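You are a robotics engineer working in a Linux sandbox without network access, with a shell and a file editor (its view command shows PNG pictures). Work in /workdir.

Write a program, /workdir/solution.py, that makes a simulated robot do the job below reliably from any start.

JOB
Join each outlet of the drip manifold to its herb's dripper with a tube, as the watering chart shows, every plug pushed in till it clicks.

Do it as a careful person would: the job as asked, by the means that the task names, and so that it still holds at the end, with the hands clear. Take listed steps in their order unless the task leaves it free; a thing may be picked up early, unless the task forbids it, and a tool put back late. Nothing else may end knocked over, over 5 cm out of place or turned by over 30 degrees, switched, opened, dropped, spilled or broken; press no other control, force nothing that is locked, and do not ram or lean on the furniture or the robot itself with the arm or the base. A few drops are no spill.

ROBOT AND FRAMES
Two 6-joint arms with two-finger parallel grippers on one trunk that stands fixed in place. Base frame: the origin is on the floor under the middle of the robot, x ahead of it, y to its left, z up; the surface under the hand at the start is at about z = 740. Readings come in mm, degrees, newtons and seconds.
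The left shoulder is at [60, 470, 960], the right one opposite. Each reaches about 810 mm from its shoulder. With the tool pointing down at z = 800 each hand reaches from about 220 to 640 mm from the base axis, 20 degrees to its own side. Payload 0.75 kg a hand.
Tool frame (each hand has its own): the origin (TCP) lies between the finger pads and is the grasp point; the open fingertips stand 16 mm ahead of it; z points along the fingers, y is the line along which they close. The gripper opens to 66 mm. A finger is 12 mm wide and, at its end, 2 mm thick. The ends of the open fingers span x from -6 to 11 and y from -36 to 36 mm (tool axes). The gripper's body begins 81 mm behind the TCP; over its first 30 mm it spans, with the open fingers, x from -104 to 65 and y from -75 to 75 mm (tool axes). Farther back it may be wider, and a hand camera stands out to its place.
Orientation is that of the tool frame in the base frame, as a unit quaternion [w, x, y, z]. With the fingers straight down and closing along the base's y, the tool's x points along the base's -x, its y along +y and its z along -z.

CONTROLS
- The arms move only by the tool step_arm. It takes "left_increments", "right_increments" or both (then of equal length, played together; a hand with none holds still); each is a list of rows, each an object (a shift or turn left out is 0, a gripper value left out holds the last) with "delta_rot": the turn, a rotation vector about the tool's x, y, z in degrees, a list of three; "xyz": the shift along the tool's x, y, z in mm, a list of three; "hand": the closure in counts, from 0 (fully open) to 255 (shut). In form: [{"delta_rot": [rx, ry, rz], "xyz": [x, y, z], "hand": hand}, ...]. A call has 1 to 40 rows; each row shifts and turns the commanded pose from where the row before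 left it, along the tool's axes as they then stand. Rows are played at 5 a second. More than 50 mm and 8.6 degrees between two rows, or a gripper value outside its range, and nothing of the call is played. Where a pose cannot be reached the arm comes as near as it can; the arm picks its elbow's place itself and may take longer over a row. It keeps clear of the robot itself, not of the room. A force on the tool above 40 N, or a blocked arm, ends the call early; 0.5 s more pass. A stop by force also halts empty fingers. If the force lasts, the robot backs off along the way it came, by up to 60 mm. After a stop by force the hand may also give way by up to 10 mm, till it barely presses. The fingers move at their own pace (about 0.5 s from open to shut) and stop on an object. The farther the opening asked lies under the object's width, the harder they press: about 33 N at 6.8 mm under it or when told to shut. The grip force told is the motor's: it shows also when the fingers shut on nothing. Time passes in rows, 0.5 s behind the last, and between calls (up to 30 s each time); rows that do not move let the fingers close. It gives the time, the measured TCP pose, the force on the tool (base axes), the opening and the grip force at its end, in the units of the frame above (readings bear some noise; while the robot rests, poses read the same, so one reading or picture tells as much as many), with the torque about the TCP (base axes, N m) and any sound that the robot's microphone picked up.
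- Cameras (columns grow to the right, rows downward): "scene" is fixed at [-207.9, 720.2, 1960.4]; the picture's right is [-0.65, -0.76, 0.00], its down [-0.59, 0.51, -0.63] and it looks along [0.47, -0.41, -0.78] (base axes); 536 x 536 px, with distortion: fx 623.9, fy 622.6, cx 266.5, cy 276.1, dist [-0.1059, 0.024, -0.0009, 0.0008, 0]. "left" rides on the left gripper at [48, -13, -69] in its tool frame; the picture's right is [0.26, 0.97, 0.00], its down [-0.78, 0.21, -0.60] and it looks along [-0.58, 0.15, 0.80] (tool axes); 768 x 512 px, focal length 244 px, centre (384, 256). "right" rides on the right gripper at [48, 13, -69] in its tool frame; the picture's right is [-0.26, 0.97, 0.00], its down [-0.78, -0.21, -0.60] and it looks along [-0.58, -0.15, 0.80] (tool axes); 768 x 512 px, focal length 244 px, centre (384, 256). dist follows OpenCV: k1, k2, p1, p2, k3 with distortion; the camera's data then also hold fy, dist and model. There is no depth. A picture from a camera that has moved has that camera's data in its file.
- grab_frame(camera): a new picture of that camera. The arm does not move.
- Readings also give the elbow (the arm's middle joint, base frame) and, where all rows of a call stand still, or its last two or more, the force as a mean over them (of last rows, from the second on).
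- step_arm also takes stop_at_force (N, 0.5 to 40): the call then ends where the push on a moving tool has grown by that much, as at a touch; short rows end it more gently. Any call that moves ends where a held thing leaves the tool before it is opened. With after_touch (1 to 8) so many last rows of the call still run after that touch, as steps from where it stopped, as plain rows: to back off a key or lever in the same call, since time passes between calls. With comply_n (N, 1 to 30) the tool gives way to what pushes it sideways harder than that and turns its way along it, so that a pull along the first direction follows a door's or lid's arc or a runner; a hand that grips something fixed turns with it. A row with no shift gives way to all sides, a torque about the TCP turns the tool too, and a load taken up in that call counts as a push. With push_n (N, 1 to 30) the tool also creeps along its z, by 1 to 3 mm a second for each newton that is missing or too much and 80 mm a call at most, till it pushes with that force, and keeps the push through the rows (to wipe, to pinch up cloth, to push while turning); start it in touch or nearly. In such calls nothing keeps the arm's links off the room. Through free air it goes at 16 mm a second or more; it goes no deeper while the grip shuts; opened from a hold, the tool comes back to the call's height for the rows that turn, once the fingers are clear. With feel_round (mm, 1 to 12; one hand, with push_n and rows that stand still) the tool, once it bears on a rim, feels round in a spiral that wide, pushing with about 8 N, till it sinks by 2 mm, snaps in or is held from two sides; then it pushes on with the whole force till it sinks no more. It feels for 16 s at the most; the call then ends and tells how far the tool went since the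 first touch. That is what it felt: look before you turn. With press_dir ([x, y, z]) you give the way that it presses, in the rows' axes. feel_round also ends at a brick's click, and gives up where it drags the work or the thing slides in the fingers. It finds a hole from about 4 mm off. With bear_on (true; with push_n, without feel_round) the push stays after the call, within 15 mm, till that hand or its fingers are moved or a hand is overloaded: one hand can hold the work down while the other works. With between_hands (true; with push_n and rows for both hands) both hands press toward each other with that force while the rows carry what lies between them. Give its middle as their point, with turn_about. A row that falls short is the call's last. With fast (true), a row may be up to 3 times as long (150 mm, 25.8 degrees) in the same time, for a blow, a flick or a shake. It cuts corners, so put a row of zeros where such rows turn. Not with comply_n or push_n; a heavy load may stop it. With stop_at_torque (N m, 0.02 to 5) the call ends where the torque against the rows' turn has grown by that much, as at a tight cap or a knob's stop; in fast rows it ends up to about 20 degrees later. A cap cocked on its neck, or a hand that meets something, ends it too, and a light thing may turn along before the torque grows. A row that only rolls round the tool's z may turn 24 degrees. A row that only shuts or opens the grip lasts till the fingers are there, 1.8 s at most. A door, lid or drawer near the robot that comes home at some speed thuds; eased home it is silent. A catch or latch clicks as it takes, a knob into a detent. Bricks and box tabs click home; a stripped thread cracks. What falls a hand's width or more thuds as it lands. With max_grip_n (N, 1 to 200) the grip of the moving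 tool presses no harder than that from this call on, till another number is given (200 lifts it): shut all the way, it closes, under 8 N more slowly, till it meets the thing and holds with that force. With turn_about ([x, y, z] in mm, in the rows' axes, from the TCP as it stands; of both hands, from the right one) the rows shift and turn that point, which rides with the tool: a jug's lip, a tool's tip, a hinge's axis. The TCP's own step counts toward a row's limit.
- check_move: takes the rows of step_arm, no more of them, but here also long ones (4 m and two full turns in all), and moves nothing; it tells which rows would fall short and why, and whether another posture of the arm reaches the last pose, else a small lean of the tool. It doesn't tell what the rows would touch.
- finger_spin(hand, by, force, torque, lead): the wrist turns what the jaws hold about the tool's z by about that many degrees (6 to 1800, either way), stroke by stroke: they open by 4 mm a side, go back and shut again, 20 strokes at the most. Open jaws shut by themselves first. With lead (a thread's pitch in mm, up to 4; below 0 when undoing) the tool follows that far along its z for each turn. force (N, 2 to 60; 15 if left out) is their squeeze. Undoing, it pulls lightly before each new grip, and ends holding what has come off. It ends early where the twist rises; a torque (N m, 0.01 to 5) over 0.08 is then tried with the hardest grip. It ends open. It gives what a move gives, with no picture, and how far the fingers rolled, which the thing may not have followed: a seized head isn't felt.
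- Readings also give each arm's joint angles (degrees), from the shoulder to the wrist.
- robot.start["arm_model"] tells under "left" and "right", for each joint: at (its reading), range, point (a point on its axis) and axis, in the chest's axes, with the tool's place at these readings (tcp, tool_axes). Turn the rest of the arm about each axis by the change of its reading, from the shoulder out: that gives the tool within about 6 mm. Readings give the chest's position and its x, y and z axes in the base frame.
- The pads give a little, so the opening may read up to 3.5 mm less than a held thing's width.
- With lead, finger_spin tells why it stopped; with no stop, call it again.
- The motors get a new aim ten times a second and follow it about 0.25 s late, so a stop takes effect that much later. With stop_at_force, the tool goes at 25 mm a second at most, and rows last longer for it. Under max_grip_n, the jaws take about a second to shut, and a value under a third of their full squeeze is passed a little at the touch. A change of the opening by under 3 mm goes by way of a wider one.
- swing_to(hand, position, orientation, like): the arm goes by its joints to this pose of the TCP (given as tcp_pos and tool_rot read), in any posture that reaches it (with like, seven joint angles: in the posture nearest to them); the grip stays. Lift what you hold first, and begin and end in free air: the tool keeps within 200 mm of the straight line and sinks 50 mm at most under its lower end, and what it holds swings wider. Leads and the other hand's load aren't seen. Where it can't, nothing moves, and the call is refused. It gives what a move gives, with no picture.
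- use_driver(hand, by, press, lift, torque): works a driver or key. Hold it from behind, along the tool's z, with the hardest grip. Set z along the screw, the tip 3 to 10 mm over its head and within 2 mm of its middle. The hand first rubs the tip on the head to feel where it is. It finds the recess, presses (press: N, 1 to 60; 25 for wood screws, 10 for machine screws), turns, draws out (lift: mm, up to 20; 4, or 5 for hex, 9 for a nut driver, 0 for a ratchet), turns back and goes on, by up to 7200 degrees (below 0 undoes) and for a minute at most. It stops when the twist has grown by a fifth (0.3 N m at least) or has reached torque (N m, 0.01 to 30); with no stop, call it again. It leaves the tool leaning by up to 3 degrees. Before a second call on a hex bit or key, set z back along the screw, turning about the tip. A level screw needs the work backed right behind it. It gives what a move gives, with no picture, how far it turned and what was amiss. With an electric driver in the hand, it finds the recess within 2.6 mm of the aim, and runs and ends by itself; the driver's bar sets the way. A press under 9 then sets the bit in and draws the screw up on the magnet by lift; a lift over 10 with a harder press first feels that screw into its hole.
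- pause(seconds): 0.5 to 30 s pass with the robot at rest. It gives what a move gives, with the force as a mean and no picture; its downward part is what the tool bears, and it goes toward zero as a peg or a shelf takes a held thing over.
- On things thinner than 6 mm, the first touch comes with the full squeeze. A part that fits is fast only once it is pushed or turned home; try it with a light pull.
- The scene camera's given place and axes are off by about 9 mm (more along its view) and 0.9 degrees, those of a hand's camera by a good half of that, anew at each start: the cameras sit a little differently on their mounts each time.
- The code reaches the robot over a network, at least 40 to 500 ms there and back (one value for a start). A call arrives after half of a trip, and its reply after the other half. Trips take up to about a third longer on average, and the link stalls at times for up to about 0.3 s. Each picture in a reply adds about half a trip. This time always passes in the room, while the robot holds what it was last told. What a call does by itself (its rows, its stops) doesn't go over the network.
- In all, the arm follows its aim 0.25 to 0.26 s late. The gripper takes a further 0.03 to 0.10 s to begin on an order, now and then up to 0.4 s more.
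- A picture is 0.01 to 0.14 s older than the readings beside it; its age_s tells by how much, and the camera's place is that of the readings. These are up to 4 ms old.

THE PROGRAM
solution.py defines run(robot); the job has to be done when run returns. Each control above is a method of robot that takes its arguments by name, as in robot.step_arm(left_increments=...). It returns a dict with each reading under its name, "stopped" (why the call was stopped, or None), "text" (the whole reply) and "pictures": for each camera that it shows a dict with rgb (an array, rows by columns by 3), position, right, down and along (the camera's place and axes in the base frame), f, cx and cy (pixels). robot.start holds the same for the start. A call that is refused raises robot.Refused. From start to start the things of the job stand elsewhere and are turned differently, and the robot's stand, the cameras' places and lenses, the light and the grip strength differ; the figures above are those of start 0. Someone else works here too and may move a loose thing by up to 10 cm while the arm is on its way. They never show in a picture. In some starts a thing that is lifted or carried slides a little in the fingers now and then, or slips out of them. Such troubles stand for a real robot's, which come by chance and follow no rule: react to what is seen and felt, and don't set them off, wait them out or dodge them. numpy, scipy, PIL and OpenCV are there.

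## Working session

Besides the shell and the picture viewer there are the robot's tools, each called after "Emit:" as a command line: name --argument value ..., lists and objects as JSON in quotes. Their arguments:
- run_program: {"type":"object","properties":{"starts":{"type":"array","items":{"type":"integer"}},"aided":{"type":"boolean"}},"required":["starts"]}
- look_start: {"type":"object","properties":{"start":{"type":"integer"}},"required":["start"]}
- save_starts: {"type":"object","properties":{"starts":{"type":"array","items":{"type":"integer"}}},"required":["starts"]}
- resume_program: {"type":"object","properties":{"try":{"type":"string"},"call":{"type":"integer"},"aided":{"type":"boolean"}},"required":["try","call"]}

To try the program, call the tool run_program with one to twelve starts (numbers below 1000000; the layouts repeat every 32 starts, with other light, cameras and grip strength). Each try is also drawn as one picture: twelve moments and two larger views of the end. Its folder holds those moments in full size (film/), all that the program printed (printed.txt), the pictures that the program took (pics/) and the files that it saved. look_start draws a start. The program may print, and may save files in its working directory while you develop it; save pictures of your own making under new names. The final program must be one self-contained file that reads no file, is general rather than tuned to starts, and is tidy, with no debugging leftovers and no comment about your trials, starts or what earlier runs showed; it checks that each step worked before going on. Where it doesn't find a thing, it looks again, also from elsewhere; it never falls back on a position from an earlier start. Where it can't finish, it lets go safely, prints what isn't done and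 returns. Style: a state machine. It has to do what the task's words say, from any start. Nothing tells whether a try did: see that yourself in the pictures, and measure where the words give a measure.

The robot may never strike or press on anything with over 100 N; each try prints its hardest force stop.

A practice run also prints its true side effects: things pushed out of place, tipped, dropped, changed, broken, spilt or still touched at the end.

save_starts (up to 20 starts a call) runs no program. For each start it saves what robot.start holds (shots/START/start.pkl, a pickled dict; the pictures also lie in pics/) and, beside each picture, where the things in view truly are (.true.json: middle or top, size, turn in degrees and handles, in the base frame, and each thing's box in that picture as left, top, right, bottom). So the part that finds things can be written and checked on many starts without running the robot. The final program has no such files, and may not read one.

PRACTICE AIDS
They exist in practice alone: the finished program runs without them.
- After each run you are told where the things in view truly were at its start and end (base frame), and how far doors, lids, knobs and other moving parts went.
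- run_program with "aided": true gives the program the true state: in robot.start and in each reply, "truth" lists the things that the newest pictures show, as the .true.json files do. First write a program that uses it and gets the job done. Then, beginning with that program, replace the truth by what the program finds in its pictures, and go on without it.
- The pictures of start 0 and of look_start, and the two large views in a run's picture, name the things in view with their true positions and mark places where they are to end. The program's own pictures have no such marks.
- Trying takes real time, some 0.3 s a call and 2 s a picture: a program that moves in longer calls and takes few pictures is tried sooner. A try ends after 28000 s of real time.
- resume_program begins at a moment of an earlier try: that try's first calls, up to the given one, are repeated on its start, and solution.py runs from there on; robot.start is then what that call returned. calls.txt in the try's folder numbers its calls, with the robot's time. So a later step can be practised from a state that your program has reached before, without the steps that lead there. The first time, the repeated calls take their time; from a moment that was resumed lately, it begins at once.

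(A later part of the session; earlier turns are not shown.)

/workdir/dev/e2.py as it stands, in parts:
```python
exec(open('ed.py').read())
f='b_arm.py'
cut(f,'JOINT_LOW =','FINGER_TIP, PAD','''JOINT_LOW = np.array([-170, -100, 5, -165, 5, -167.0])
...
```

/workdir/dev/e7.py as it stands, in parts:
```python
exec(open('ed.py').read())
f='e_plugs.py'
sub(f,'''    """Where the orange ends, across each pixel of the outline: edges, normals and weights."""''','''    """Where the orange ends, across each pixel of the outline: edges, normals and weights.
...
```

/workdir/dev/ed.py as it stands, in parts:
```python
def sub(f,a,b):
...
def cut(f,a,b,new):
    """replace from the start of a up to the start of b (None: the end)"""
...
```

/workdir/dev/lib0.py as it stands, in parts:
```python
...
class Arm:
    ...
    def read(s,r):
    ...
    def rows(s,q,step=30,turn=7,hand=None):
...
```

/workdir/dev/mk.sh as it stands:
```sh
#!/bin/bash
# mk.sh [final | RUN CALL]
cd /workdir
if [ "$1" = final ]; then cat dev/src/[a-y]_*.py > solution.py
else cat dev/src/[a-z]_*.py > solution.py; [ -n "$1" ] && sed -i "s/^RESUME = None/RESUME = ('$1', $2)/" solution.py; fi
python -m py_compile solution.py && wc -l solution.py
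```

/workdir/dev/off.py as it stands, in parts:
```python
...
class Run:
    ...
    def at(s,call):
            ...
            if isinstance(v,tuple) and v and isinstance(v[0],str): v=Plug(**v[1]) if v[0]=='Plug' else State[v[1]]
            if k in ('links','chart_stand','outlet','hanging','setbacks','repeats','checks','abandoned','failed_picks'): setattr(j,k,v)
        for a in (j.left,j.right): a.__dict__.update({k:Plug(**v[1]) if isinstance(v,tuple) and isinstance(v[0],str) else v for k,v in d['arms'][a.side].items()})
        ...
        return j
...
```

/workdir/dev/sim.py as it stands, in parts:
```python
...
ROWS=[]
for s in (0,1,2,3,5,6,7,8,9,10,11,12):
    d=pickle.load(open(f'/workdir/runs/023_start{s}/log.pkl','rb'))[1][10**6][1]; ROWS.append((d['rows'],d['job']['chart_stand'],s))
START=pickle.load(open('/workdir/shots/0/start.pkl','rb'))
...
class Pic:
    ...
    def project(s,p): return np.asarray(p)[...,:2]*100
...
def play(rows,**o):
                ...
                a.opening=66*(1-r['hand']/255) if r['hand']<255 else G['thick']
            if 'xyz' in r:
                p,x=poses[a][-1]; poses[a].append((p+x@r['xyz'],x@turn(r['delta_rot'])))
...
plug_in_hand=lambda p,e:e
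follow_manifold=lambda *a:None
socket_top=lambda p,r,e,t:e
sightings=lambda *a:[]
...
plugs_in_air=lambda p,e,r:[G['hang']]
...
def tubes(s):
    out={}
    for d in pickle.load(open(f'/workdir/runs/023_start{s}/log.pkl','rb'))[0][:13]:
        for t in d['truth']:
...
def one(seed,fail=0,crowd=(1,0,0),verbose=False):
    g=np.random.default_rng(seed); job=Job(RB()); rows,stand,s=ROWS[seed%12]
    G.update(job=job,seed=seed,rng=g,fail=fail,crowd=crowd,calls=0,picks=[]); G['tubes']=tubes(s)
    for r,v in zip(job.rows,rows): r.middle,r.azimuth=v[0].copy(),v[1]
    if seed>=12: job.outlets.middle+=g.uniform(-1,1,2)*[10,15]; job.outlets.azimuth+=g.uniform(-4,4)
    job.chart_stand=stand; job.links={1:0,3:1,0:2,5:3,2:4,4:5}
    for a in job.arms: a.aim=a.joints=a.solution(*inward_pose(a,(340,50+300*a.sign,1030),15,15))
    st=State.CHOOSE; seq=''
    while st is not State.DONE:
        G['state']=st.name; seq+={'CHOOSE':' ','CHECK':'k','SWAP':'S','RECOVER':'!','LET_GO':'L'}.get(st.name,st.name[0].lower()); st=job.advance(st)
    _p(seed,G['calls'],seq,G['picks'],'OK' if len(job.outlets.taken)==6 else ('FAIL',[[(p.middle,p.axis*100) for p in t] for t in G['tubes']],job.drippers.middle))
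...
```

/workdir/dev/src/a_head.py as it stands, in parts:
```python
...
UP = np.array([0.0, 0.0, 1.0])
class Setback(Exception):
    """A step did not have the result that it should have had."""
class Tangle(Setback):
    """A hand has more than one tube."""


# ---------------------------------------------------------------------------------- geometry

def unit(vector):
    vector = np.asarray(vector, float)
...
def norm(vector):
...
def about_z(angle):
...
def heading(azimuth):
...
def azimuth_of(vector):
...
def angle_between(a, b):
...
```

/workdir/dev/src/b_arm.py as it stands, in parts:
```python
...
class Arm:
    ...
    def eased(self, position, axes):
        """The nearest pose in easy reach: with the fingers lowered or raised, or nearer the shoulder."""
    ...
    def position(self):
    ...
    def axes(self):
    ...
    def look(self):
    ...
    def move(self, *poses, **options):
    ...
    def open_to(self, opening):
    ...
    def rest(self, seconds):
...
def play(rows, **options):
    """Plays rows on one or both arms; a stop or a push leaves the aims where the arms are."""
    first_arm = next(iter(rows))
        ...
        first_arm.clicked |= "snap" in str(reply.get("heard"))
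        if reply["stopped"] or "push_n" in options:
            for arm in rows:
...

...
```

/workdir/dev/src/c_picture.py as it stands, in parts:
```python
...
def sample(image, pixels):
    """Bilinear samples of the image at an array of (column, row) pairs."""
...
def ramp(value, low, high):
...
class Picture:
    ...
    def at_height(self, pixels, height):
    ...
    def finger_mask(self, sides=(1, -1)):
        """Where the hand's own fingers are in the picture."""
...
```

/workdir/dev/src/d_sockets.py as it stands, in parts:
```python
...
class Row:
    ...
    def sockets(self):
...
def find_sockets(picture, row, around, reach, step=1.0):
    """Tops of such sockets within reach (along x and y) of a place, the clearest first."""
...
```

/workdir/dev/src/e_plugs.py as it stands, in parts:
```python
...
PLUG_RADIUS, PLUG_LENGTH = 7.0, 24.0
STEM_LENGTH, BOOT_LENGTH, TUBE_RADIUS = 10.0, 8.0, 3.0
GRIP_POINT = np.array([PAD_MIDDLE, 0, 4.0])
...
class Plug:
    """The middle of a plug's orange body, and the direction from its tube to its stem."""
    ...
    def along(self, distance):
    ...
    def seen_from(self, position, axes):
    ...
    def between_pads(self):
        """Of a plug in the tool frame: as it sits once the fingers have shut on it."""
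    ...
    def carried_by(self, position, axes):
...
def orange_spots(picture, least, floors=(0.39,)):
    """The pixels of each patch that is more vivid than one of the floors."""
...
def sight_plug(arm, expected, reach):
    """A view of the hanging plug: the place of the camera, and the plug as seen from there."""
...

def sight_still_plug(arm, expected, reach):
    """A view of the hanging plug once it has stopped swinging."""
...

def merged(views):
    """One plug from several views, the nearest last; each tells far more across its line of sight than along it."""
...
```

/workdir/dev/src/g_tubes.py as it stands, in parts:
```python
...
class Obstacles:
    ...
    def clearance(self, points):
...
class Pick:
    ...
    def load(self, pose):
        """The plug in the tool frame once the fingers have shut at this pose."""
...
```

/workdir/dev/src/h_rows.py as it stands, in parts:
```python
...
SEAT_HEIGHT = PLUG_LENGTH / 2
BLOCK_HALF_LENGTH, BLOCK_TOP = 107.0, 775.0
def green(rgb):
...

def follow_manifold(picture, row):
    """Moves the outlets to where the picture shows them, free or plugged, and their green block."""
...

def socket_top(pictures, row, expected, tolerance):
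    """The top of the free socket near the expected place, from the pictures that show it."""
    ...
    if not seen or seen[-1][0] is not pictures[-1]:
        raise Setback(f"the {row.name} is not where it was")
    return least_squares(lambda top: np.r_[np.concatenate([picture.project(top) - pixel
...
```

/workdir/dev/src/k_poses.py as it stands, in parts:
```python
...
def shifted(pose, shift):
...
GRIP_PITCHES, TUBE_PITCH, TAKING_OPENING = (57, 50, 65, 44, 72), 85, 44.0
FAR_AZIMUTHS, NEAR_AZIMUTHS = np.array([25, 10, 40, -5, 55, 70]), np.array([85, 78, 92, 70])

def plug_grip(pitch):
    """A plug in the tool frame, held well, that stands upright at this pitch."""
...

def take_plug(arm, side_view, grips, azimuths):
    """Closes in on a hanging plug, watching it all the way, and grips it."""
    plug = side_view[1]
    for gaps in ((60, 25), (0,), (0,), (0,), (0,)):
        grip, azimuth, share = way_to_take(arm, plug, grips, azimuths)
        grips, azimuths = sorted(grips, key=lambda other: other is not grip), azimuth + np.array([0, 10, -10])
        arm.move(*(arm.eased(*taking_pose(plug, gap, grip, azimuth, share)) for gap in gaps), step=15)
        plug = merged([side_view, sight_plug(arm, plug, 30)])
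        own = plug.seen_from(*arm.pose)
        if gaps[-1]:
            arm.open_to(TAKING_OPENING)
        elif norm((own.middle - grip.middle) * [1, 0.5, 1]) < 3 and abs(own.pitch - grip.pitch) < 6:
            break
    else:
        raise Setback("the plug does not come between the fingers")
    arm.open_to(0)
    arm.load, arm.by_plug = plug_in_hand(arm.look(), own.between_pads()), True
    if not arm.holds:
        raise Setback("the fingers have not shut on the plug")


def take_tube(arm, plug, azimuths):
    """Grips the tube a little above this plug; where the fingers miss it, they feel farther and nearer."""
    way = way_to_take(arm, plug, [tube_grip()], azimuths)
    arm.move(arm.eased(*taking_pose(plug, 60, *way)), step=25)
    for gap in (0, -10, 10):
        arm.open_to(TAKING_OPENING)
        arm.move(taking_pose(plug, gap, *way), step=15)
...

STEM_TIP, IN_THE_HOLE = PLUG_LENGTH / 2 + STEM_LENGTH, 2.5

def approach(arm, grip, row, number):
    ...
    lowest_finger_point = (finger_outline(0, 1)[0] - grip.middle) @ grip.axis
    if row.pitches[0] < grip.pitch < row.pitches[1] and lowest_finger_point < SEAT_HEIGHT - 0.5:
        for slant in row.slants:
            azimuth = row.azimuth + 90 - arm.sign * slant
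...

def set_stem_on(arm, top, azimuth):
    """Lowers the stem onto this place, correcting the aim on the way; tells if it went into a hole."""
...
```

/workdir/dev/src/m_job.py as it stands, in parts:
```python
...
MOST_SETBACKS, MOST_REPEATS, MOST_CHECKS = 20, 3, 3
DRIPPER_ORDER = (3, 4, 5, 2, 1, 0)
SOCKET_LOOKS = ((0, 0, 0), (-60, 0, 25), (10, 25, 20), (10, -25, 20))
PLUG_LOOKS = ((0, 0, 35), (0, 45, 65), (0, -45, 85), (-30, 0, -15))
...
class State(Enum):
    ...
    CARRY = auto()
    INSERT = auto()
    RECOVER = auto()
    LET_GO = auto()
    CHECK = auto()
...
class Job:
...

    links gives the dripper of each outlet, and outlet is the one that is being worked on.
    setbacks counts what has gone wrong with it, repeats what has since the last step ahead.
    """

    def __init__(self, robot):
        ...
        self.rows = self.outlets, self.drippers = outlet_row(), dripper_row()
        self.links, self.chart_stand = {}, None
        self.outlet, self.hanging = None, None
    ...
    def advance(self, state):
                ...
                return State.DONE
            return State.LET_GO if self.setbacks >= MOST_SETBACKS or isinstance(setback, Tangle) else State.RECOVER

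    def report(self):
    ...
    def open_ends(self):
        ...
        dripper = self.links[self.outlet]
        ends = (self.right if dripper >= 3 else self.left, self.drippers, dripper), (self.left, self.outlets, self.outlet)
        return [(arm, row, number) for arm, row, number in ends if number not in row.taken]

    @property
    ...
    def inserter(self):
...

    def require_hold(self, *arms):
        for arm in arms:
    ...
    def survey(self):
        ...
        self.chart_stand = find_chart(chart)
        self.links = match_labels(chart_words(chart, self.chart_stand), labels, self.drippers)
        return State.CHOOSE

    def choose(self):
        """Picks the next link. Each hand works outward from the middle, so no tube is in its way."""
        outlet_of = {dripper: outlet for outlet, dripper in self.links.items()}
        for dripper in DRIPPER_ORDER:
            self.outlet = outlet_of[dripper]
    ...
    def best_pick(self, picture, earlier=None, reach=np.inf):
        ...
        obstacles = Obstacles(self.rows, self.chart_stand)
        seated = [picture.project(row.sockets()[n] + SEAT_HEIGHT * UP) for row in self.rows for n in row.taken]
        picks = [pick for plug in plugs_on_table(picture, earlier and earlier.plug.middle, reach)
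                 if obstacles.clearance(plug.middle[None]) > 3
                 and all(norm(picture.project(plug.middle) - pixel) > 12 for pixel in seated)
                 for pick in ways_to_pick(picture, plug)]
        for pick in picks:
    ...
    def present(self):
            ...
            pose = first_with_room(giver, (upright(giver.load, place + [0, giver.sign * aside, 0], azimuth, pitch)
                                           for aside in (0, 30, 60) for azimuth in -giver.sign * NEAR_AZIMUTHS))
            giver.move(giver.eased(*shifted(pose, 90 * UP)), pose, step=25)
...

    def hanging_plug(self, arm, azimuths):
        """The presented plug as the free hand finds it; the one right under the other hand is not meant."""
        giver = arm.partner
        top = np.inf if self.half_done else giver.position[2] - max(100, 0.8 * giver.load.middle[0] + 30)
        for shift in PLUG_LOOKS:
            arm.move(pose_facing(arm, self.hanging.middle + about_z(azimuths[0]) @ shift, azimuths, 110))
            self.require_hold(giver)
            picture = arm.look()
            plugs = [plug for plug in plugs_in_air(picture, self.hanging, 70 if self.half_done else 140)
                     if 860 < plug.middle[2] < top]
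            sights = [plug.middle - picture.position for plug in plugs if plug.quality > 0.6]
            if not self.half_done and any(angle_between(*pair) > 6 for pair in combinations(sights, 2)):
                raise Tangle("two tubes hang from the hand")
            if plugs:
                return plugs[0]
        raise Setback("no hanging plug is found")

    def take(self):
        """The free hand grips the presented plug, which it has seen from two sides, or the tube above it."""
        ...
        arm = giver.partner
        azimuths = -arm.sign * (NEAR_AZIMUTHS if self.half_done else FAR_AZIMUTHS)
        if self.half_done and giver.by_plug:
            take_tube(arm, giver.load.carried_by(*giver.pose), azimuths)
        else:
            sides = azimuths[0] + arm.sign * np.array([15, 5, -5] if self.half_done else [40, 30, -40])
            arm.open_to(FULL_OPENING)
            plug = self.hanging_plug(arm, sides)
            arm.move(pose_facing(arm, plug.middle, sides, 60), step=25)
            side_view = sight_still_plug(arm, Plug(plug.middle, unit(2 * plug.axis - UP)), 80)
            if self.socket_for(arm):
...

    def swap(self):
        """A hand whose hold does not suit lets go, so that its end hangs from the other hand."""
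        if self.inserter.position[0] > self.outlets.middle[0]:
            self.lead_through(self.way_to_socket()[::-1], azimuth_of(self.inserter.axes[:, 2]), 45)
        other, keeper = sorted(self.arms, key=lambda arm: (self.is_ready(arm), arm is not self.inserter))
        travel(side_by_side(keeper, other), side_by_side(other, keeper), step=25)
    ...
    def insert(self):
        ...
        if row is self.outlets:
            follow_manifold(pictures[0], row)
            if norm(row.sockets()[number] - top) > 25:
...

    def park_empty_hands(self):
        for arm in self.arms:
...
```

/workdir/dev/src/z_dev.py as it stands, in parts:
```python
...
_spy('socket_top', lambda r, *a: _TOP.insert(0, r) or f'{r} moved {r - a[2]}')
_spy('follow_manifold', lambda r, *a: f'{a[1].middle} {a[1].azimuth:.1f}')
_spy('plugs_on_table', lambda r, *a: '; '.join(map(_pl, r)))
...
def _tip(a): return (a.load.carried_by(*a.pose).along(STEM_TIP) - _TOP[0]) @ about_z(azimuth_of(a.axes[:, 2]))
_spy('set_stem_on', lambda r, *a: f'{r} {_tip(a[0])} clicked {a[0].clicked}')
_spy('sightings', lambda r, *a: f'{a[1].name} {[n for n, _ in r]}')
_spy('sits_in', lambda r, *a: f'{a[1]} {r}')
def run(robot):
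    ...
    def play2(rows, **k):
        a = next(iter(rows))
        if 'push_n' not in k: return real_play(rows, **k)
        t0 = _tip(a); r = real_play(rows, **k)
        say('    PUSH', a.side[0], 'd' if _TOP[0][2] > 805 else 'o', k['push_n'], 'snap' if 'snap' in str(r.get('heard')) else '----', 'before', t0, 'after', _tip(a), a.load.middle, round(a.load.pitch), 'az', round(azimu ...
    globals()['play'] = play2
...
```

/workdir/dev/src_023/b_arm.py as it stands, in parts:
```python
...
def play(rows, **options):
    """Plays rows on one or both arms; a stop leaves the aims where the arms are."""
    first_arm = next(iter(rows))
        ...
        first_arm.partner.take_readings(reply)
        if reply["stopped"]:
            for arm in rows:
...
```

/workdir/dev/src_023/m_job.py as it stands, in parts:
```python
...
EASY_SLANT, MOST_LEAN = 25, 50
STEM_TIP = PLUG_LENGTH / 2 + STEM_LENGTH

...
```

```bash
cd /workdir/dev; cp -r src src_029; cat > e8.py <<'EOF'
exec(open('ed.py').read())
# A
sub('b_arm.py','''a stop or a push leaves the aims where the arms are."""''','''a stop leaves the aims where the arms are."""''')
sub('b_arm.py','''if reply["stopped"] or "push_n" in options:''','''if reply["stopped"]:''')
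sub('k_poses.py','STEM_TIP, IN_THE_HOLE = PLUG_LENGTH / 2 + STEM_LENGTH, 2.5','STEM_TIP = PLUG_LENGTH / 2 + STEM_LENGTH')
sub('k_poses.py','''    if row.pitches[0] < grip.pitch < row.pitches[1] and lowest_finger_point < SEAT_HEIGHT - 0.5:
''','''    off_the_pads = norm(np.cross(GRIP_POINT - grip.middle, grip.axis))
    if row.pitches[0] < grip.pitch < row.pitches[1] and lowest_finger_point < SEAT_HEIGHT - 0.5 and off_the_pads < 11.5:
''')
cut('k_poses.py','def set_stem_on',None,'''def stem_tip(arm):
    return arm.load.carried_by(*arm.pose).along(STEM_TIP)


def set_stem_on(arm, top, azimuth):
    """Lowers the stem onto the middle of a socket's top, correcting the aim on the way."""
    for tolerance in (1.8, 2.5, 3.5):
        for height in (12, 7, 3):
            arm.move(pose_over(arm, top, azimuth, height), step=6)
        if norm((stem_tip(arm) - top)[:2]) < tolerance:
            arm.move(pose_over(arm, top, azimuth, -4), step=3, touching=True)
            return
    raise Setback("the plug does not come to rest over its socket")


def push_home(arm, top, azimuth):
    """Feels the stem into the socket's hole and pushes till the plug clicks.

    A stem that sticks in the hole gets harder pushes. They are aimed a little inward, since the
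    soft arm also pushes outward when told to push down.
    """
    arm.clicked = False
    set_stem_on(arm, top, azimuth)
    play({arm: [{}] * 8}, press_dir=(arm.axes.T @ -UP).tolist(), push_n=15, feel_round=6)
    for depth in (22, 36):
        tip = stem_tip(arm) - top
        if not arm.clicked and norm(tip[:2]) < 7.5 and -14 < tip[2] < -4:
            step = depth / 5 * arm.axes.T @ unit(0.4 * unit((arm.shoulder - top) * [1, 1, 0]) - UP)
            play({arm: [{"xyz": (way * step).tolist()} for way in [1] * 5 + [0] * 4 + [-1] * 5]})
    if not arm.clicked:
        arm.load.quality = 0
        arm.move(shifted(arm.pose, (top[2] + 25 - stem_tip(arm)[2]) * UP), step=8)
        raise Setback("the plug has not clicked")
''')
# D
sub('k_poses.py','FAR_AZIMUTHS, NEAR_AZIMUTHS = np.array([25, 10, 40, -5, 55, 70]), np.array([85, 78, 92, 70])','FACING_AZIMUTHS = np.array([85, 77, 93, 68, 102])')
cut('k_poses.py','def take_plug','def take_tube','''def take_plug(arm, side_view, grips, azimuths):
    """Closes in on a hanging plug, watching it all the way, and grips it."""
    plug = side_view[1]
    grip, azimuth, share = way_to_take(arm, plug, grips, azimuths)
    arm.move(*(arm.eased(*taking_pose(plug, gap, grip, azimuth, share)) for gap in (60, 25)), step=15)
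    plug = merged([side_view, sight_plug(arm, plug, 30)])
    arm.open_to(TAKING_OPENING)
    grip, azimuth, share = way_to_take(arm, plug, sorted(grips, key=lambda other: other is not grip),
                                       azimuth + np.array([0, 9, -9]))
    for gaps, tolerance in (((20, 0), 3), ((0,), 4), ((0,), 5), ((0,), 7)):
        arm.move(*(arm.eased(*taking_pose(plug, gap, grip, azimuth, share)) for gap in gaps), step=15)
        view = sight_plug(arm, plug, 30)
        plug = merged([side_view, view])
        if norm(plug.middle - view[1].middle) > 9:
            plug = view[1]
        own = plug.seen_from(*arm.pose)
        if norm((own.middle - grip.middle) * [1, 0.5, 1]) < tolerance and abs(own.pitch - grip.pitch) < 2 * tolerance:
            break
    else:
        raise Setback("the plug does not come between the fingers")
    arm.open_to(0)
    arm.load, arm.by_plug = plug_in_hand(arm.look(), own.between_pads()), True
    if not arm.holds:
        raise Setback("the fingers have not shut on the plug")


''')
sub('m_job.py','-giver.sign * NEAR_AZIMUTHS))','-giver.sign * FACING_AZIMUTHS))')
# F
cut('e_plugs.py','def sight_still_plug','def merged','''def still_plug(arm, expected, reach):
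    """The hanging plug once it has stopped swinging."""
    before = None
    for _ in range(10):
        picture = arm.look()
        plug = next(iter(plugs_in_air(picture, expected, reach)), None)
        if plug and before and angle_between(plug.middle - picture.position, before.middle - picture.position) < 0.6:
            return plug
        before = plug
        arm.rest(0.5 if plug else 2)
    raise Setback("the hanging plug does not come to rest")


''')
cut('m_job.py','    def hanging_plug','    def take(self)','''    def hanging_plug(self, arm, azimuths):
        """The presented plug as the free hand finds it; the one right under the other hand is not meant."""
        giver = arm.partner
        top = np.inf if self.half_done else giver.position[2] - max(100, 0.8 * giver.load.middle[0] + 30)
        for shift in PLUG_LOOKS:
            arm.move(pose_facing(arm, self.hanging.middle + about_z(azimuths[0]) @ shift, azimuths, 110))
            self.require_hold(giver)
            picture = arm.look()
            plugs = [plug for plug in plugs_in_air(picture, self.hanging, 70 if self.half_done else 140)
                     if 860 < plug.middle[2] < top and not self.is_seated(picture, plug)]
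            sights = [plug.middle - picture.position for plug in plugs if plug.quality > 0.6]
            if not self.half_done and any(angle_between(*pair) > 6 for pair in combinations(sights, 2)):
                raise Tangle("two tubes hang from the hand")
            if plugs:
                return plugs[0] if self.half_done else still_plug(arm, plugs[0], 70)
        raise Setback("no hanging plug is found")

''')
sub('m_job.py','''        azimuths = -arm.sign * (NEAR_AZIMUTHS if self.half_done else FAR_AZIMUTHS)
''','''        azimuths = -arm.sign * FACING_AZIMUTHS
''')
sub('m_job.py','''            sides = azimuths[0] + arm.sign * np.array([15, 5, -5] if self.half_done else [40, 30, -40])
''','''            sides = -arm.sign * np.array([70, 80, 90] if self.half_done else [120, 110, 130, 100])
''')
sub('m_job.py','''side_view = sight_still_plug(arm, Plug(plug.middle, unit(2 * plug.axis - UP)), 80)''','''side_view = sight_plug(arm, Plug(plug.middle, unit(2 * plug.axis - UP)), 60)''')
# E
sub('m_job.py','''    def require_hold(self''','''    def is_seated(self, picture, plug):
        """Whether a plug that was found in this picture is one of those that sit in their sockets."""
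        sight = plug.middle - picture.position
        seats = [row.sockets()[n] + SEAT_HEIGHT * UP - picture.position for row in self.rows for n in row.taken]
        return any(angle_between(sight, seat) < 3.5 and norm(sight) > 0.6 * norm(seat) for seat in seats)

    def require_hold(self''')
sub('m_job.py','''        seated = [picture.project(row.sockets()[n] + SEAT_HEIGHT * UP) for row in self.rows for n in row.taken]
''','')
sub('m_job.py','''                 if obstacles.clearance(plug.middle[None]) > 3
                 and all(norm(picture.project(plug.middle) - pixel) > 12 for pixel in seated)
''','''                 if obstacles.clearance(plug.middle[None]) > 3 and not self.is_seated(picture, plug)
''')
# C
sub('m_job.py','DRIPPER_ORDER = (3, 4, 5, 2, 1, 0)\n','')
sub('m_job.py','self.links, self.chart_stand = {}, None','self.links, self.chart_stand, self.split = {}, None, 3')
sub('m_job.py','''    links gives the dripper of each outlet, and outlet is the one that is being worked on.
''','''    links gives the dripper of each outlet, and outlet is the one that is being worked on.
    The right hand plugs the drippers from number split on, the left hand all other sockets.
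''')
sub('m_job.py','''        ends = (self.right if dripper >= 3 else self.left, self.drippers, dripper), (self.left, self.outlets, self.outlet)
        return [(arm, row, number) for arm, row, number in ends if number not in row.taken]
''','''        ends = ((self.right if dripper >= self.split else self.left, self.drippers, dripper),
                (self.left, self.outlets, self.outlet))
        return [(arm, row, number) for arm, row, number in ends if number not in row.taken]
''')
sub('m_job.py','''        self.links = match_labels(chart_words(chart, self.chart_stand), labels, self.drippers)
''','''        self.links = match_labels(chart_words(chart, self.chart_stand), labels, self.drippers)
        self.split = max((3, 4, 2, 5, 1), key=self.drippers_in_reach)
''')
sub('m_job.py','''    def choose(self):''','''    def drippers_in_reach(self, split):
        """In how many ways the hands get at their drippers when these are shared out like this."""
        return sum(approach(self.right if number >= split else self.left, plug_grip(pitch), self.drippers, number)
                   is not None for number in range(6) for pitch in (50, 60))

    def choose(self):''')
sub('m_job.py','for dripper in DRIPPER_ORDER:','for dripper in (*range(self.split, 6), *reversed(range(self.split))):')
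# dev
sub('z_dev.py',"""_spy('set_stem_on', lambda r, *a: f'{r} {_tip(a[0])} clicked {a[0].clicked}')\n""","")
sub('z_dev.py',"if 'push_n' not in k: return real_play(rows, **k)","if 'push_n' not in k and not (len(rows[a]) == 14 and 'delta_rot' not in rows[a][0]): return real_play(rows, **k)")
sub('z_dev.py',"k['push_n'], 'snap'","k.get('push_n', 'hard'), 'NOTSTOPPED' * ('push_n' in k and not r['stopped']), 'snap'")
EOF
python e8.py; sed -i "s/'chart_stand','outlet'/'chart_stand','split','outlet'/" off.py
python - <<'EOF'
s=open('/workdir/dev/sim.py').read()
s=s.replace("""for s in (0,1,2,3,5,6,7,8,9,10,11,12):
    d=pickle.load(open(f'/workdir/runs/023_start{s}/log.pkl','rb'))[1][10**6][1]; ROWS.append((d['rows'],d['job']['chart_stand'],s))""",
"""for s in [f'023_start{s}' for s in (0,1,2,3,5,6,7,8,9,10,11,12)]+[f'029_start{s}' for s in range(13,21)]:
    st=pickle.load(open(f'/workdir/runs/{s}/log.pkl','rb'))[1]; d=next(st[k][1] for k in sorted(st) if st[k][0]=='CHOOSE'); ROWS.append((d['rows'],d['job']['chart_stand'],s))""")
s=s.replace("f'/workdir/runs/023_start{s}/log.pkl','rb'))[0][:13]","f'/workdir/runs/{s}/log.pkl','rb'))[0][:13]").replace("ROWS[seed%12]","ROWS[seed%20]").replace("if seed>=12","if seed>=20")
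s=s.replace("    st=State.CHOOSE; seq=''","    job.split=max((3,4,2,5,1),key=job.drippers_in_reach); st=State.CHOOSE; seq=f'{job.split}/{job.drippers_in_reach(job.split)}'")
open('/workdir/dev/sim.py','w').write(s)
EOF
(timeout 550 python sim.py 0 10 0 "(0.6,0.3,0.1)" > s1.txt 2>&1 &) ; timeout 550 python sim.py 10 20 0 "(0.6,0.3,0.1)" 2>&1 | cut -c1-220; sleep 5; cut -c1-220 s1.txt
```

```text
Traceback (most recent call last):
  File "/workdir/dev/sim.py", line 8, in <module>
    st=pickle.load(open(f'/workdir/runs/{s}/log.pkl','rb'))[1]; d=next(st[k][1] for k in sorted(st) if st[k][0]=='CHOOSE'); ROWS.append((d['rows'],d['job']['chart_stand'],s))
                                                                  ~~~~^^^^^^^^^^^^^^^^^^^^^^^^^^^^^^^^^^^^^^^^^^^^^^^^^^^^
StopIteration
Traceback (most recent call last):
  File "/workdir/dev/sim.py", line 8, in <module>
    st=pickle.load(open(f'/workdir/runs/{s}/log.pkl','rb'))[1]; d=next(st[k][1] for k in sorted(st) if st[k][0]=='CHOOSE'); ROWS.append((d['rows'],d['job']['chart_stand'],s))
                                                                  ~~~~^^^^^^^^^^^^^^^^^^^^^^^^^^^^^^^^^^^^^^^^^^^^^^^^^^^^
StopIteration
```

```bash
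cd /workdir/dev; sed -i "s/if st\[k\]\[0\]=='CHOOSE')/if st[k][0]=='FETCH')/" sim.py
(timeout 550 python sim.py 0 10 0 "(0.6,0.3,0.1)" > s1.txt 2>&1 &) ; timeout 550 python sim.py 10 20 0 "(0.6,0.3,0.1)" 2>&1 | cut -c1-220; sleep 8; cut -c1-220 s1.txt
```

```text
10 317 3/12 fptcici fptcici fptSptcici fptciptci fptciptci fptSptciptci k ['l4/65', 'l4/65', 'l56/90', 'r56/90', 'r56/90', 'l4/105'] OK
11 286 3/12 fptcici fptcici fptcici fptciptci fptciptci fptciptci k ['l4/65', 'l4/65', 'l4/75', 'r56/90', 'r56/90', 'r52/90'] OK
12 290 3/12 fptcici fptcici fptSptcici fptciptci fptciptci fptciptci k ['l4/65', 'l4/65', 'l4/105', 'r56/90', 'r56/90', 'r56/90'] OK
13 309 3/12 fptcici fptcici fptSptcici fptciptci fptciptci fptSptciptci k ['l4/65', 'l4/75', 'l48/90', 'r52/90', 'r56/90', 'r116/90'] OK
14 304 3/12 fptcici fptSptcici fptSptcici fptciptci fptciptci fptciptci k ['l4/65', 'l56/90', 'l56/90', 'r56/90', 'r56/90', 'r56/90'] OK
15 290 3/12 fptcici fptcici fptSptcici fptciptci fptciptci fptciptci k ['l4/65', 'l4/65', 'l56/90', 'r56/90', 'r56/90', 'r52/90'] OK
16 316 5/12 fptcici fptciptci fptciptci fptciptci fptciptci fptciptci k ['l4/65', 'r56/90', 'r56/90', 'r56/90', 'l4/62', 'l4/62'] OK
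17 276 3/12 fptcici fptcici fptcici fptciptci fptciptci fptciptci k ['l4/65', 'l4/65', 'l4/70', 'r56/90', 'r56/90', 'r56/90'] OK
18 276 3/12 fptcici fptcici fptcici fptciptci fptciptci fptciptci k ['l4/65', 'l4/65', 'l4/65', 'r56/90', 'r56/90', 'r44/90'] OK
19 276 3/12 fptcici fptcici fptcici fptciptci fptciptci fptciptci k ['l4/65', 'l4/65', 'l4/65', 'r56/90', 'r56/90', 'r48/90'] OK
('fing', 'FETCH') 3 seeds; worst 3 (19, ('right', array([457., -97., 787.])))
('obst', 'FETCH') 6 seeds; worst 5 (16, ('left', array([369., 312., 753.])))
('obst', 'INSERT') 10 seeds; worst 0 (10, ('right', array([517.,  30., 878.])))
0 304 3/12 fptcici fptSptcici fptSptcici fptciptci fptciptci fptciptci k ['l4/65', 'l56/90', 'l44/90', 'r56/90', 'r56/90', 'r56/90'] OK
1 281 3/12 fptcici fptcici fptcici fptciptci fptciptci fptciptci k ['l4/65', 'l4/65', 'l4/75', 'r56/90', 'r56/90', 'r56/90'] OK
2 290 3/12 fptcici fptcici fptSptcici fptciptci fptciptci fptciptci k ['l4/65', 'l4/70', 'l56/90', 'r56/90', 'r56/90', 'r56/90'] OK
3 276 3/12 fptcici fptcici fptcici fptciptci fptciptci fptciptci k ['l4/65', 'l4/65', 'l4/65', 'r56/90', 'r56/90', 'r56/90'] OK
4 292 3/12 fptcici fptcici fptcici fptciptci fptciptci fptSptciptci k ['l4/65', 'l4/65', 'l4/65', 'r56/90', 'r52/90', 'r116/90'] OK
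5 295 3/12 fptcici fptcici fptSptcici fptciptci fptciptci fptciptci k ['l4/65', 'l4/65', 'l48/90', 'r56/90', 'r56/90', 'r48/90'] OK
6 295 3/12 fptcici fptSptcici fptcici fptciptci fptciptci fptciptci k ['l4/65', 'l56/90', 'l4/75', 'r56/90', 'r56/90', 'r56/90'] OK
7 290 3/12 fptcici fptcici fptSptcici fptciptci fptciptci fptciptci k ['l4/65', 'l4/65', 'l56/90', 'r56/90', 'r56/90', 'r56/90'] OK
8 295 3/12 fptcici fptcici fptSptcici fptciptci fptciptci fptciptci k ['l4/65', 'l4/75', 'l56/90', 'r56/90', 'r56/90', 'r56/90'] OK
9 318 3/12 fptSptcici fptSptcici fptSptcici fptciptci fptciptci fptciptci k ['l56/90', 'l56/90', 'l56/90', 'r56/90', 'r56/90', 'r56/90'] OK
('fing', 'FETCH') 3 seeds; worst 4 (9, ('left', array([472., 359., 786.])))
('obst', 'FETCH') 5 seeds; worst 4 (2, ('right', array([ 432., -122.,  755.])))
('obst', 'INSERT') 10 seeds; worst 0 (0, ('right', array([543.,  24., 877.])))
('table', 'FETCH') 1 seeds; worst 10 (5, ('right', array([ 468., -141.,  756.])))
```

```bash
cd /workdir/dev; cat > e9.py <<'EOF'
exec(open('ed.py').read())
sub('a_head.py','''    """A hand has more than one tube."""
''','''    """A hand has more than one tube."""


class Moved(Setback):
    """A socket is not where it was."""
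''')
cut('h_rows.py','def follow_manifold','def socket_top','''def block_fit(picture):
    """A measure of how well a pose of the manifold suits the ends of its green block in the picture."""
    greenness = (2 * green(cv2.GaussianBlur(picture.rgb, (0, 0), 1)) - 1) * (1 - picture.finger_mask())
    ends = np.array([[end * (BLOCK_HALF_LENGTH + beyond), -ahead, BLOCK_TOP] for end in (-1, 1)
                     for beyond in (-28, -21, -14, -7, 7, 14, 21, 28) for ahead in (0, 12, 22, 32)])
    on_block = np.sign(BLOCK_HALF_LENGTH - np.abs(ends[:, 0]))

    def fit(middle, azimuth):
        pixels = picture.project(np.r_[middle, 0] + ends @ about_z(azimuth).T)
        inside = ((pixels > 0) & (pixels < picture.size - 1)).all(1)
        return 5 * (sample(greenness, pixels) * on_block * inside).mean()

    return fit


def follow_row(pictures, row, further_fits=()):
    """Moves the row to where the pictures show its sockets, free or plugged."""
    steps = (np.arange(6) - 2.5) * row.spacing
    free = [top[:2] for picture in pictures
            for score, top in find_sockets(picture, row, row.middle, (150, 130 + steps[-1])) if score > 0.35]
    plugged = [picture.at_height(pixels.mean(0), row.height + SEAT_HEIGHT)[:2]
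               for picture in pictures for pixels in orange_spots(picture, 60)]
    marks = [np.reshape(plugged if number in row.taken else free, (-1, 2)) for number in range(6)]
    slack = np.array([10.0 if number in row.taken else 5.0 for number in range(6)])

    def agreement(middle, azimuth):
        tops = middle + steps[:, None] * heading(azimuth)[:2]
        gaps = np.array([np.linalg.norm(own - top, axis=1).min(initial=99) for own, top in zip(marks, tops)])
        return (ramp(gaps / slack, 2, 0.6).sum() + sum(fit(middle, azimuth) for fit in further_fits)
                - 0.6 * ramp(norm(middle - row.middle), 8, 24) - abs(azimuth - row.azimuth) / 60)

    poses = [(row.middle, row.azimuth)]
    for first, second in combinations(range(6), 2):
        for a, b in product(marks[first], marks[second]):
            azimuth = azimuth_of(b - a)
            if abs(norm(b - a) - (steps[second] - steps[first])) < 8 and abs(azimuth + 90) < 50:
                middle = (a + b - (steps[first] + steps[second]) * heading(azimuth)[:2]) / 2
                poses.append((middle, azimuth))
    scores = np.array([agreement(*pose) for pose in poses])
    best = 0 if scores[0] > scores.max() - 0.4 else scores.argmax()
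    rival = max((score for score, (middle, _) in zip(scores, poses) if norm(middle - poses[best][0]) > 20),
                default=0)
    if scores[best] < max(3.5, rival + 0.8):
        raise Setback(f"the {row.name}s are not clearly in sight")
    row.middle, row.azimuth = poses[best]


''')
sub('h_rows.py','raise Setback(f"the {row.name} is not where it was")','raise Moved(f"the {row.name} is not where it was")')
sub('m_job.py','follow_manifold(pictures[0], row)','follow_row(pictures, row, [block_fit(pictures[0])])')
sub('m_job.py','    INSERT = auto()\n','    INSERT = auto()\n    LOCATE = auto()\n')
sub('m_job.py','''            return State.LET_GO if self.setbacks >= MOST_SETBACKS or isinstance(setback, Tangle) else State.RECOVER
''','''            if self.setbacks >= MOST_SETBACKS or isinstance(setback, Tangle):
                return State.LET_GO
            return State.LOCATE if isinstance(setback, Moved) and self.repeats > 1 else State.RECOVER
''')
sub('m_job.py','''    def swap(self):
        """A hand whose hold does not suit lets go, so that its end hangs from the other hand."""
        if self.inserter.position[0] > self.outlets.middle[0]:
            self.lead_through(self.way_to_socket()[::-1], azimuth_of(self.inserter.axes[:, 2]), 45)
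''','''    def draw_back(self):
        """Takes a plug that is on its way to a dripper back to the front of the table."""
        if not self.half_done and self.inserter.position[0] > self.outlets.middle[0] - 20:
            self.lead_through(self.way_to_socket()[::-1], azimuth_of(self.inserter.axes[:, 2]), 45)

    def swap(self):
        """A hand whose hold does not suit lets go, so that its end hangs from the other hand."""
        self.draw_back()
''')
sub('m_job.py','''    def park_empty_hands(self):''','''    def locate(self):
        """The hand looks from two places before the manifold where the row of sockets has got to."""
        arm, row, _ = self.open_ends[0]
        self.draw_back()
        pictures = []
        for aside in (30, -30):
            place = np.array([self.outlets.middle[0] - 70, row.middle[1] + arm.sign * aside, row.height + 130])
            self.lead_through([place], -arm.sign * 15, 22)
            pictures.append(arm.look())
        follow_row(pictures, row, [block_fit(picture) for picture in pictures if row is self.outlets])
        return State.RECOVER

    def park_empty_hands(self):''')
sub('z_dev.py',"_spy('follow_manifold'","_spy('follow_row'")
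EOF
python e9.py; sed -i 's/^follow_manifold=lambda \*a:None/follow_row=block_fit=lambda *a:None/' sim.py
python - <<'EOF'
s=open('/workdir/dev/sim.py').read()
s=s.replace("socket_top=lambda p,r,e,t:e","""def socket_top(p,r,e,t):
    if G['rng'].random()<G['fail']: raise Moved('moved')
    return e""").replace("'LET_GO':'L'","'LET_GO':'L','LOCATE':'?'")
open('/workdir/dev/sim.py','w').write(s)
EOF
(timeout 550 python sim.py 0 6 0.3 "(0.6,0.3,0.1)" > s1.txt 2>&1 &) ; timeout 550 python sim.py 13 19 0.3 "(0.6,0.3,0.1)" 2>&1 | cut -c1-260; sleep 12; cut -c1-260 s1.txt
```

```text
Traceback (most recent call last):
  File "/workdir/dev/sim.py", line 130, in <module>
    for seed in range(a,b): one(seed,fail,crowd)
                            ~~~^^^^^^^^^^^^^^^^^
  File "/workdir/dev/sim.py", line 100, in one
    G['state']=st.name; seq+={'CHOOSE':' ','CHECK':'k','SWAP':'S','RECOVER':'!','LET_GO':'L','LOCATE':'?'}.get(st.name,st.name[0].lower()); st=job.advance(st)
                                                                                                                                               ~~~~~~~~~~~^^^^
  File "/workdir/dev/src/m_job.py", line 50, in advance
    return getattr(self, state.name.lower())()
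           ~~~~~~~~~~~~~~~~~~~~~~~~~~~~~~~~~^^
  File "/workdir/dev/src/m_job.py", line 388, in insert
    push_home(arm, socket_top(pictures, row, top, 10), azimuth)
    ~~~~~~~~~^^^^^^^^^^^^^^^^^^^^^^^^^^^^^^^^^^^^^^^^^^^^^^^^^^
  File "/workdir/dev/src/k_poses.py", line 206, in push_home
    play({arm: [{"xyz": (way * step).tolist()} for way in [1] * 5 + [0] * 4 + [-1] * 5]})
    ~~~~^^^^^^^^^^^^^^^^^^^^^^^^^^^^^^^^^^^^^^^^^^^^^^^^^^^^^^^^^^^^^^^^^^^^^^^^^^^^^^^^^
  File "/workdir/dev/sim.py", line 28, in play
    p,x=poses[a][-1]; poses[a].append((p+x@r['xyz'],x@turn(r['delta_rot'])))
                                                           ~^^^^^^^^^^^^^
KeyError: 'delta_rot'
Traceback (most recent call last):
  File "/workdir/dev/sim.py", line 130, in <module>
    for seed in range(a,b): one(seed,fail,crowd)
                            ~~~^^^^^^^^^^^^^^^^^
  File "/workdir/dev/sim.py", line 100, in one
    G['state']=st.name; seq+={'CHOOSE':' ','CHECK':'k','SWAP':'S','RECOVER':'!','LET_GO':'L','LOCATE':'?'}.get(st.name,st.name[0].lower()); st=job.advance(st)
                                                                                                                                               ~~~~~~~~~~~^^^^
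  File "/workdir/dev/src/m_job.py", line 50, in advance
    return getattr(self, state.name.lower())()
           ~~~~~~~~~~~~~~~~~~~~~~~~~~~~~~~~~^^
  File "/workdir/dev/src/m_job.py", line 388, in insert
    push_home(arm, socket_top(pictures, row, top, 10), azimuth)
    ~~~~~~~~~^^^^^^^^^^^^^^^^^^^^^^^^^^^^^^^^^^^^^^^^^^^^^^^^^^
  File "/workdir/dev/src/k_poses.py", line 206, in push_home
    play({arm: [{"xyz": (way * step).tolist()} for way in [1] * 5 + [0] * 4 + [-1] * 5]})
    ~~~~^^^^^^^^^^^^^^^^^^^^^^^^^^^^^^^^^^^^^^^^^^^^^^^^^^^^^^^^^^^^^^^^^^^^^^^^^^^^^^^^^
  File "/workdir/dev/sim.py", line 28, in play
    p,x=poses[a][-1]; poses[a].append((p+x@r['xyz'],x@turn(r['delta_rot'])))
                                                           ~^^^^^^^^^^^^^
KeyError: 'delta_rot'
```

```bash
cd /workdir/dev; sed -i "s/            if 'xyz' in r:/            if 'delta_rot' in r:/" sim.py
(timeout 550 python sim.py 0 6 0.3 "(0.6,0.3,0.1)" > s1.txt 2>&1 &) ; timeout 550 python sim.py 13 19 0.3 "(0.6,0.3,0.1)" 2>&1 | cut -c1-260; sleep 12; cut -c1-260 s1.txt
```

```text
13 355 3/12 fptci!cici!ci fptci!ci?!cici fptSptcici fptci!ciptci!ci!ci fptciptci fptSptciptci k ['l4/65', 'l4/75', 'l48/90', 'r52/90', 'r56/90', 'r116/90'] OK
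14 401 3/12 fptci!cici!ci fptSptcici fptSptcici fptciptci fptci!ci?!ci!ci?!Sptci!ci?!ciptci!ci fptci!ci?!ci?!ci?!Sptciptci!ci k ['l4/65', 'l56/90', 'l56/90', 'r56/90', 'r56/90', 'r56/90'] OK
15 409 3/12 fptci!cici fptci!ci!ci!ci?!Sptcici fptSptcici fptci!ci?!ci!ci!Sptci!ci?!ci?!ciptci fptciptci!ci fptci!ci?!ciptci k ['l4/65', 'l4/65', 'l56/90', 'r56/90', 'r56/90', 'r52/90'] OK
16 360 5/12 fptci!ci!ci!cici!ci fptciptci fptciptci fptci!ciptci fptci!ci!ci?!ciptci fptciptci k ['l4/65', 'r56/90', 'r56/90', 'r56/90', 'l4/62', 'l4/62'] OK
17 310 3/12 fptcici!ci?!ci?!ci fptcici fptci!cici fptciptci fptci!ciptci!ci fptciptci!ci?!ci k ['l4/65', 'l4/65', 'l4/70', 'r56/90', 'r56/90', 'r56/90'] OK
18 367 3/12 fptcici fptci!cici fptcici!ci?!ci!ci?!ptptci fptciptci fptci!ciptci!ci!ci?!ci?!ptptci!ci fptciptci k ['l4/65', 'l4/65', 'l4/65', 'r56/90', 'r56/90', 'r44/90'] OK
('fing', 'CARRY') 2 seeds; worst 6 (16, ('right', array([616., -59., 891.])))
('gap', 'TAKE') 1 seeds; worst 13 (18, (array([ 327.,   30., 1013.]), array([ 325.,  -65., 1195.])))
('obst', 'CARRY') 1 seeds; worst 6 (15, ('right', array([503.,   2., 886.])))
('obst', 'FETCH') 4 seeds; worst 5 (16, ('left', array([369., 312., 753.])))
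('obst', 'INSERT') 6 seeds; worst 0 (13, ('right', array([565.,  37., 870.])))
('obst', 'SWAP') 1 seeds; worst 7 (15, ('left', array([509., 101., 881.])))
39 INSERT: moved
24 INSERT: the plug has not clicked
0 416 3/12 fptci!ci!ci?!cici fptSptcici fptSptci!ci!ci!cici!ci?!ci!ci?!ptptci fptciptci!ci fptci!ciptci!ci fptci!ciptci k ['l4/65', 'l56/90', 'l44/90', 'r56/90', 'r56/90', 'r56/90'] OK
1 349 3/12 fptci!ci?!ci!cici fptcici fptcici!ci fptci!ci!ci?!ciptci fptci!ciptci fptci!ci!ciptci!ci k ['l4/65', 'l4/65', 'l4/75', 'r56/90', 'r56/90', 'r56/90'] OK
2 349 3/12 fptcici!ci fptci!ci?!ci?!cici fptSptcici!ci?!ci?!ci fptciptci!ci fptciptci!ci fptciptci!ci?!ci?!ci k ['l4/65', 'l4/70', 'l56/90', 'r56/90', 'r56/90', 'r56/90'] OK
3 377 3/12 fptci!cici!ci?!ci!ci fptci!cici!ci!ci fptcici!ci fptci!cipt!ptci fptci!ci?!ci?!ci!Sptci!ciptci fptciptci k ['l4/65', 'l4/65', 'l4/65', 'r56/90', 'r56/90', 'r56/90'] OK
4 345 3/12 fptcici!ci fptcici!ci fptcici!ci fptciptci!ci fptci!ciptci!ci!ci fptSptci!ci?!ciptci k ['l4/65', 'l4/65', 'l4/65', 'r56/90', 'r52/90', 'r116/90'] OK
5 362 3/12 fptcici!ci!ci!ci fptci!cici!ci fptSptci!ci?!ci!cici fptciptci fptciptci fptci!ciptci!ci!ci k ['l4/65', 'l4/65', 'l48/90', 'r56/90', 'r56/90', 'r48/90'] OK
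('fing', 'CARRY') 3 seeds; worst 5 (5, ('right', array([ 511., -105.,  888.])))
('fing', 'FETCH') 2 seeds; worst 6 (5, ('right', array([ 468., -141.,  756.])))
('obst', 'CARRY') 1 seeds; worst 4 (0, ('right', array([538.,  15., 885.])))
('obst', 'FETCH') 4 seeds; worst 4 (2, ('right', array([ 432., -122.,  755.])))
('obst', 'INSERT') 6 seeds; worst 0 (0, ('right', array([543.,  24., 877.])))
('table', 'FETCH') 1 seeds; worst 10 (5, ('right', array([ 468., -141.,  756.])))
39 INSERT: moved
32 INSERT: the plug has not clicked
1 TAKE: the left hand does not get at the hanging plug
```

```bash
cd /workdir/dev; ./mk.sh
```

```text
2098 solution.py
```

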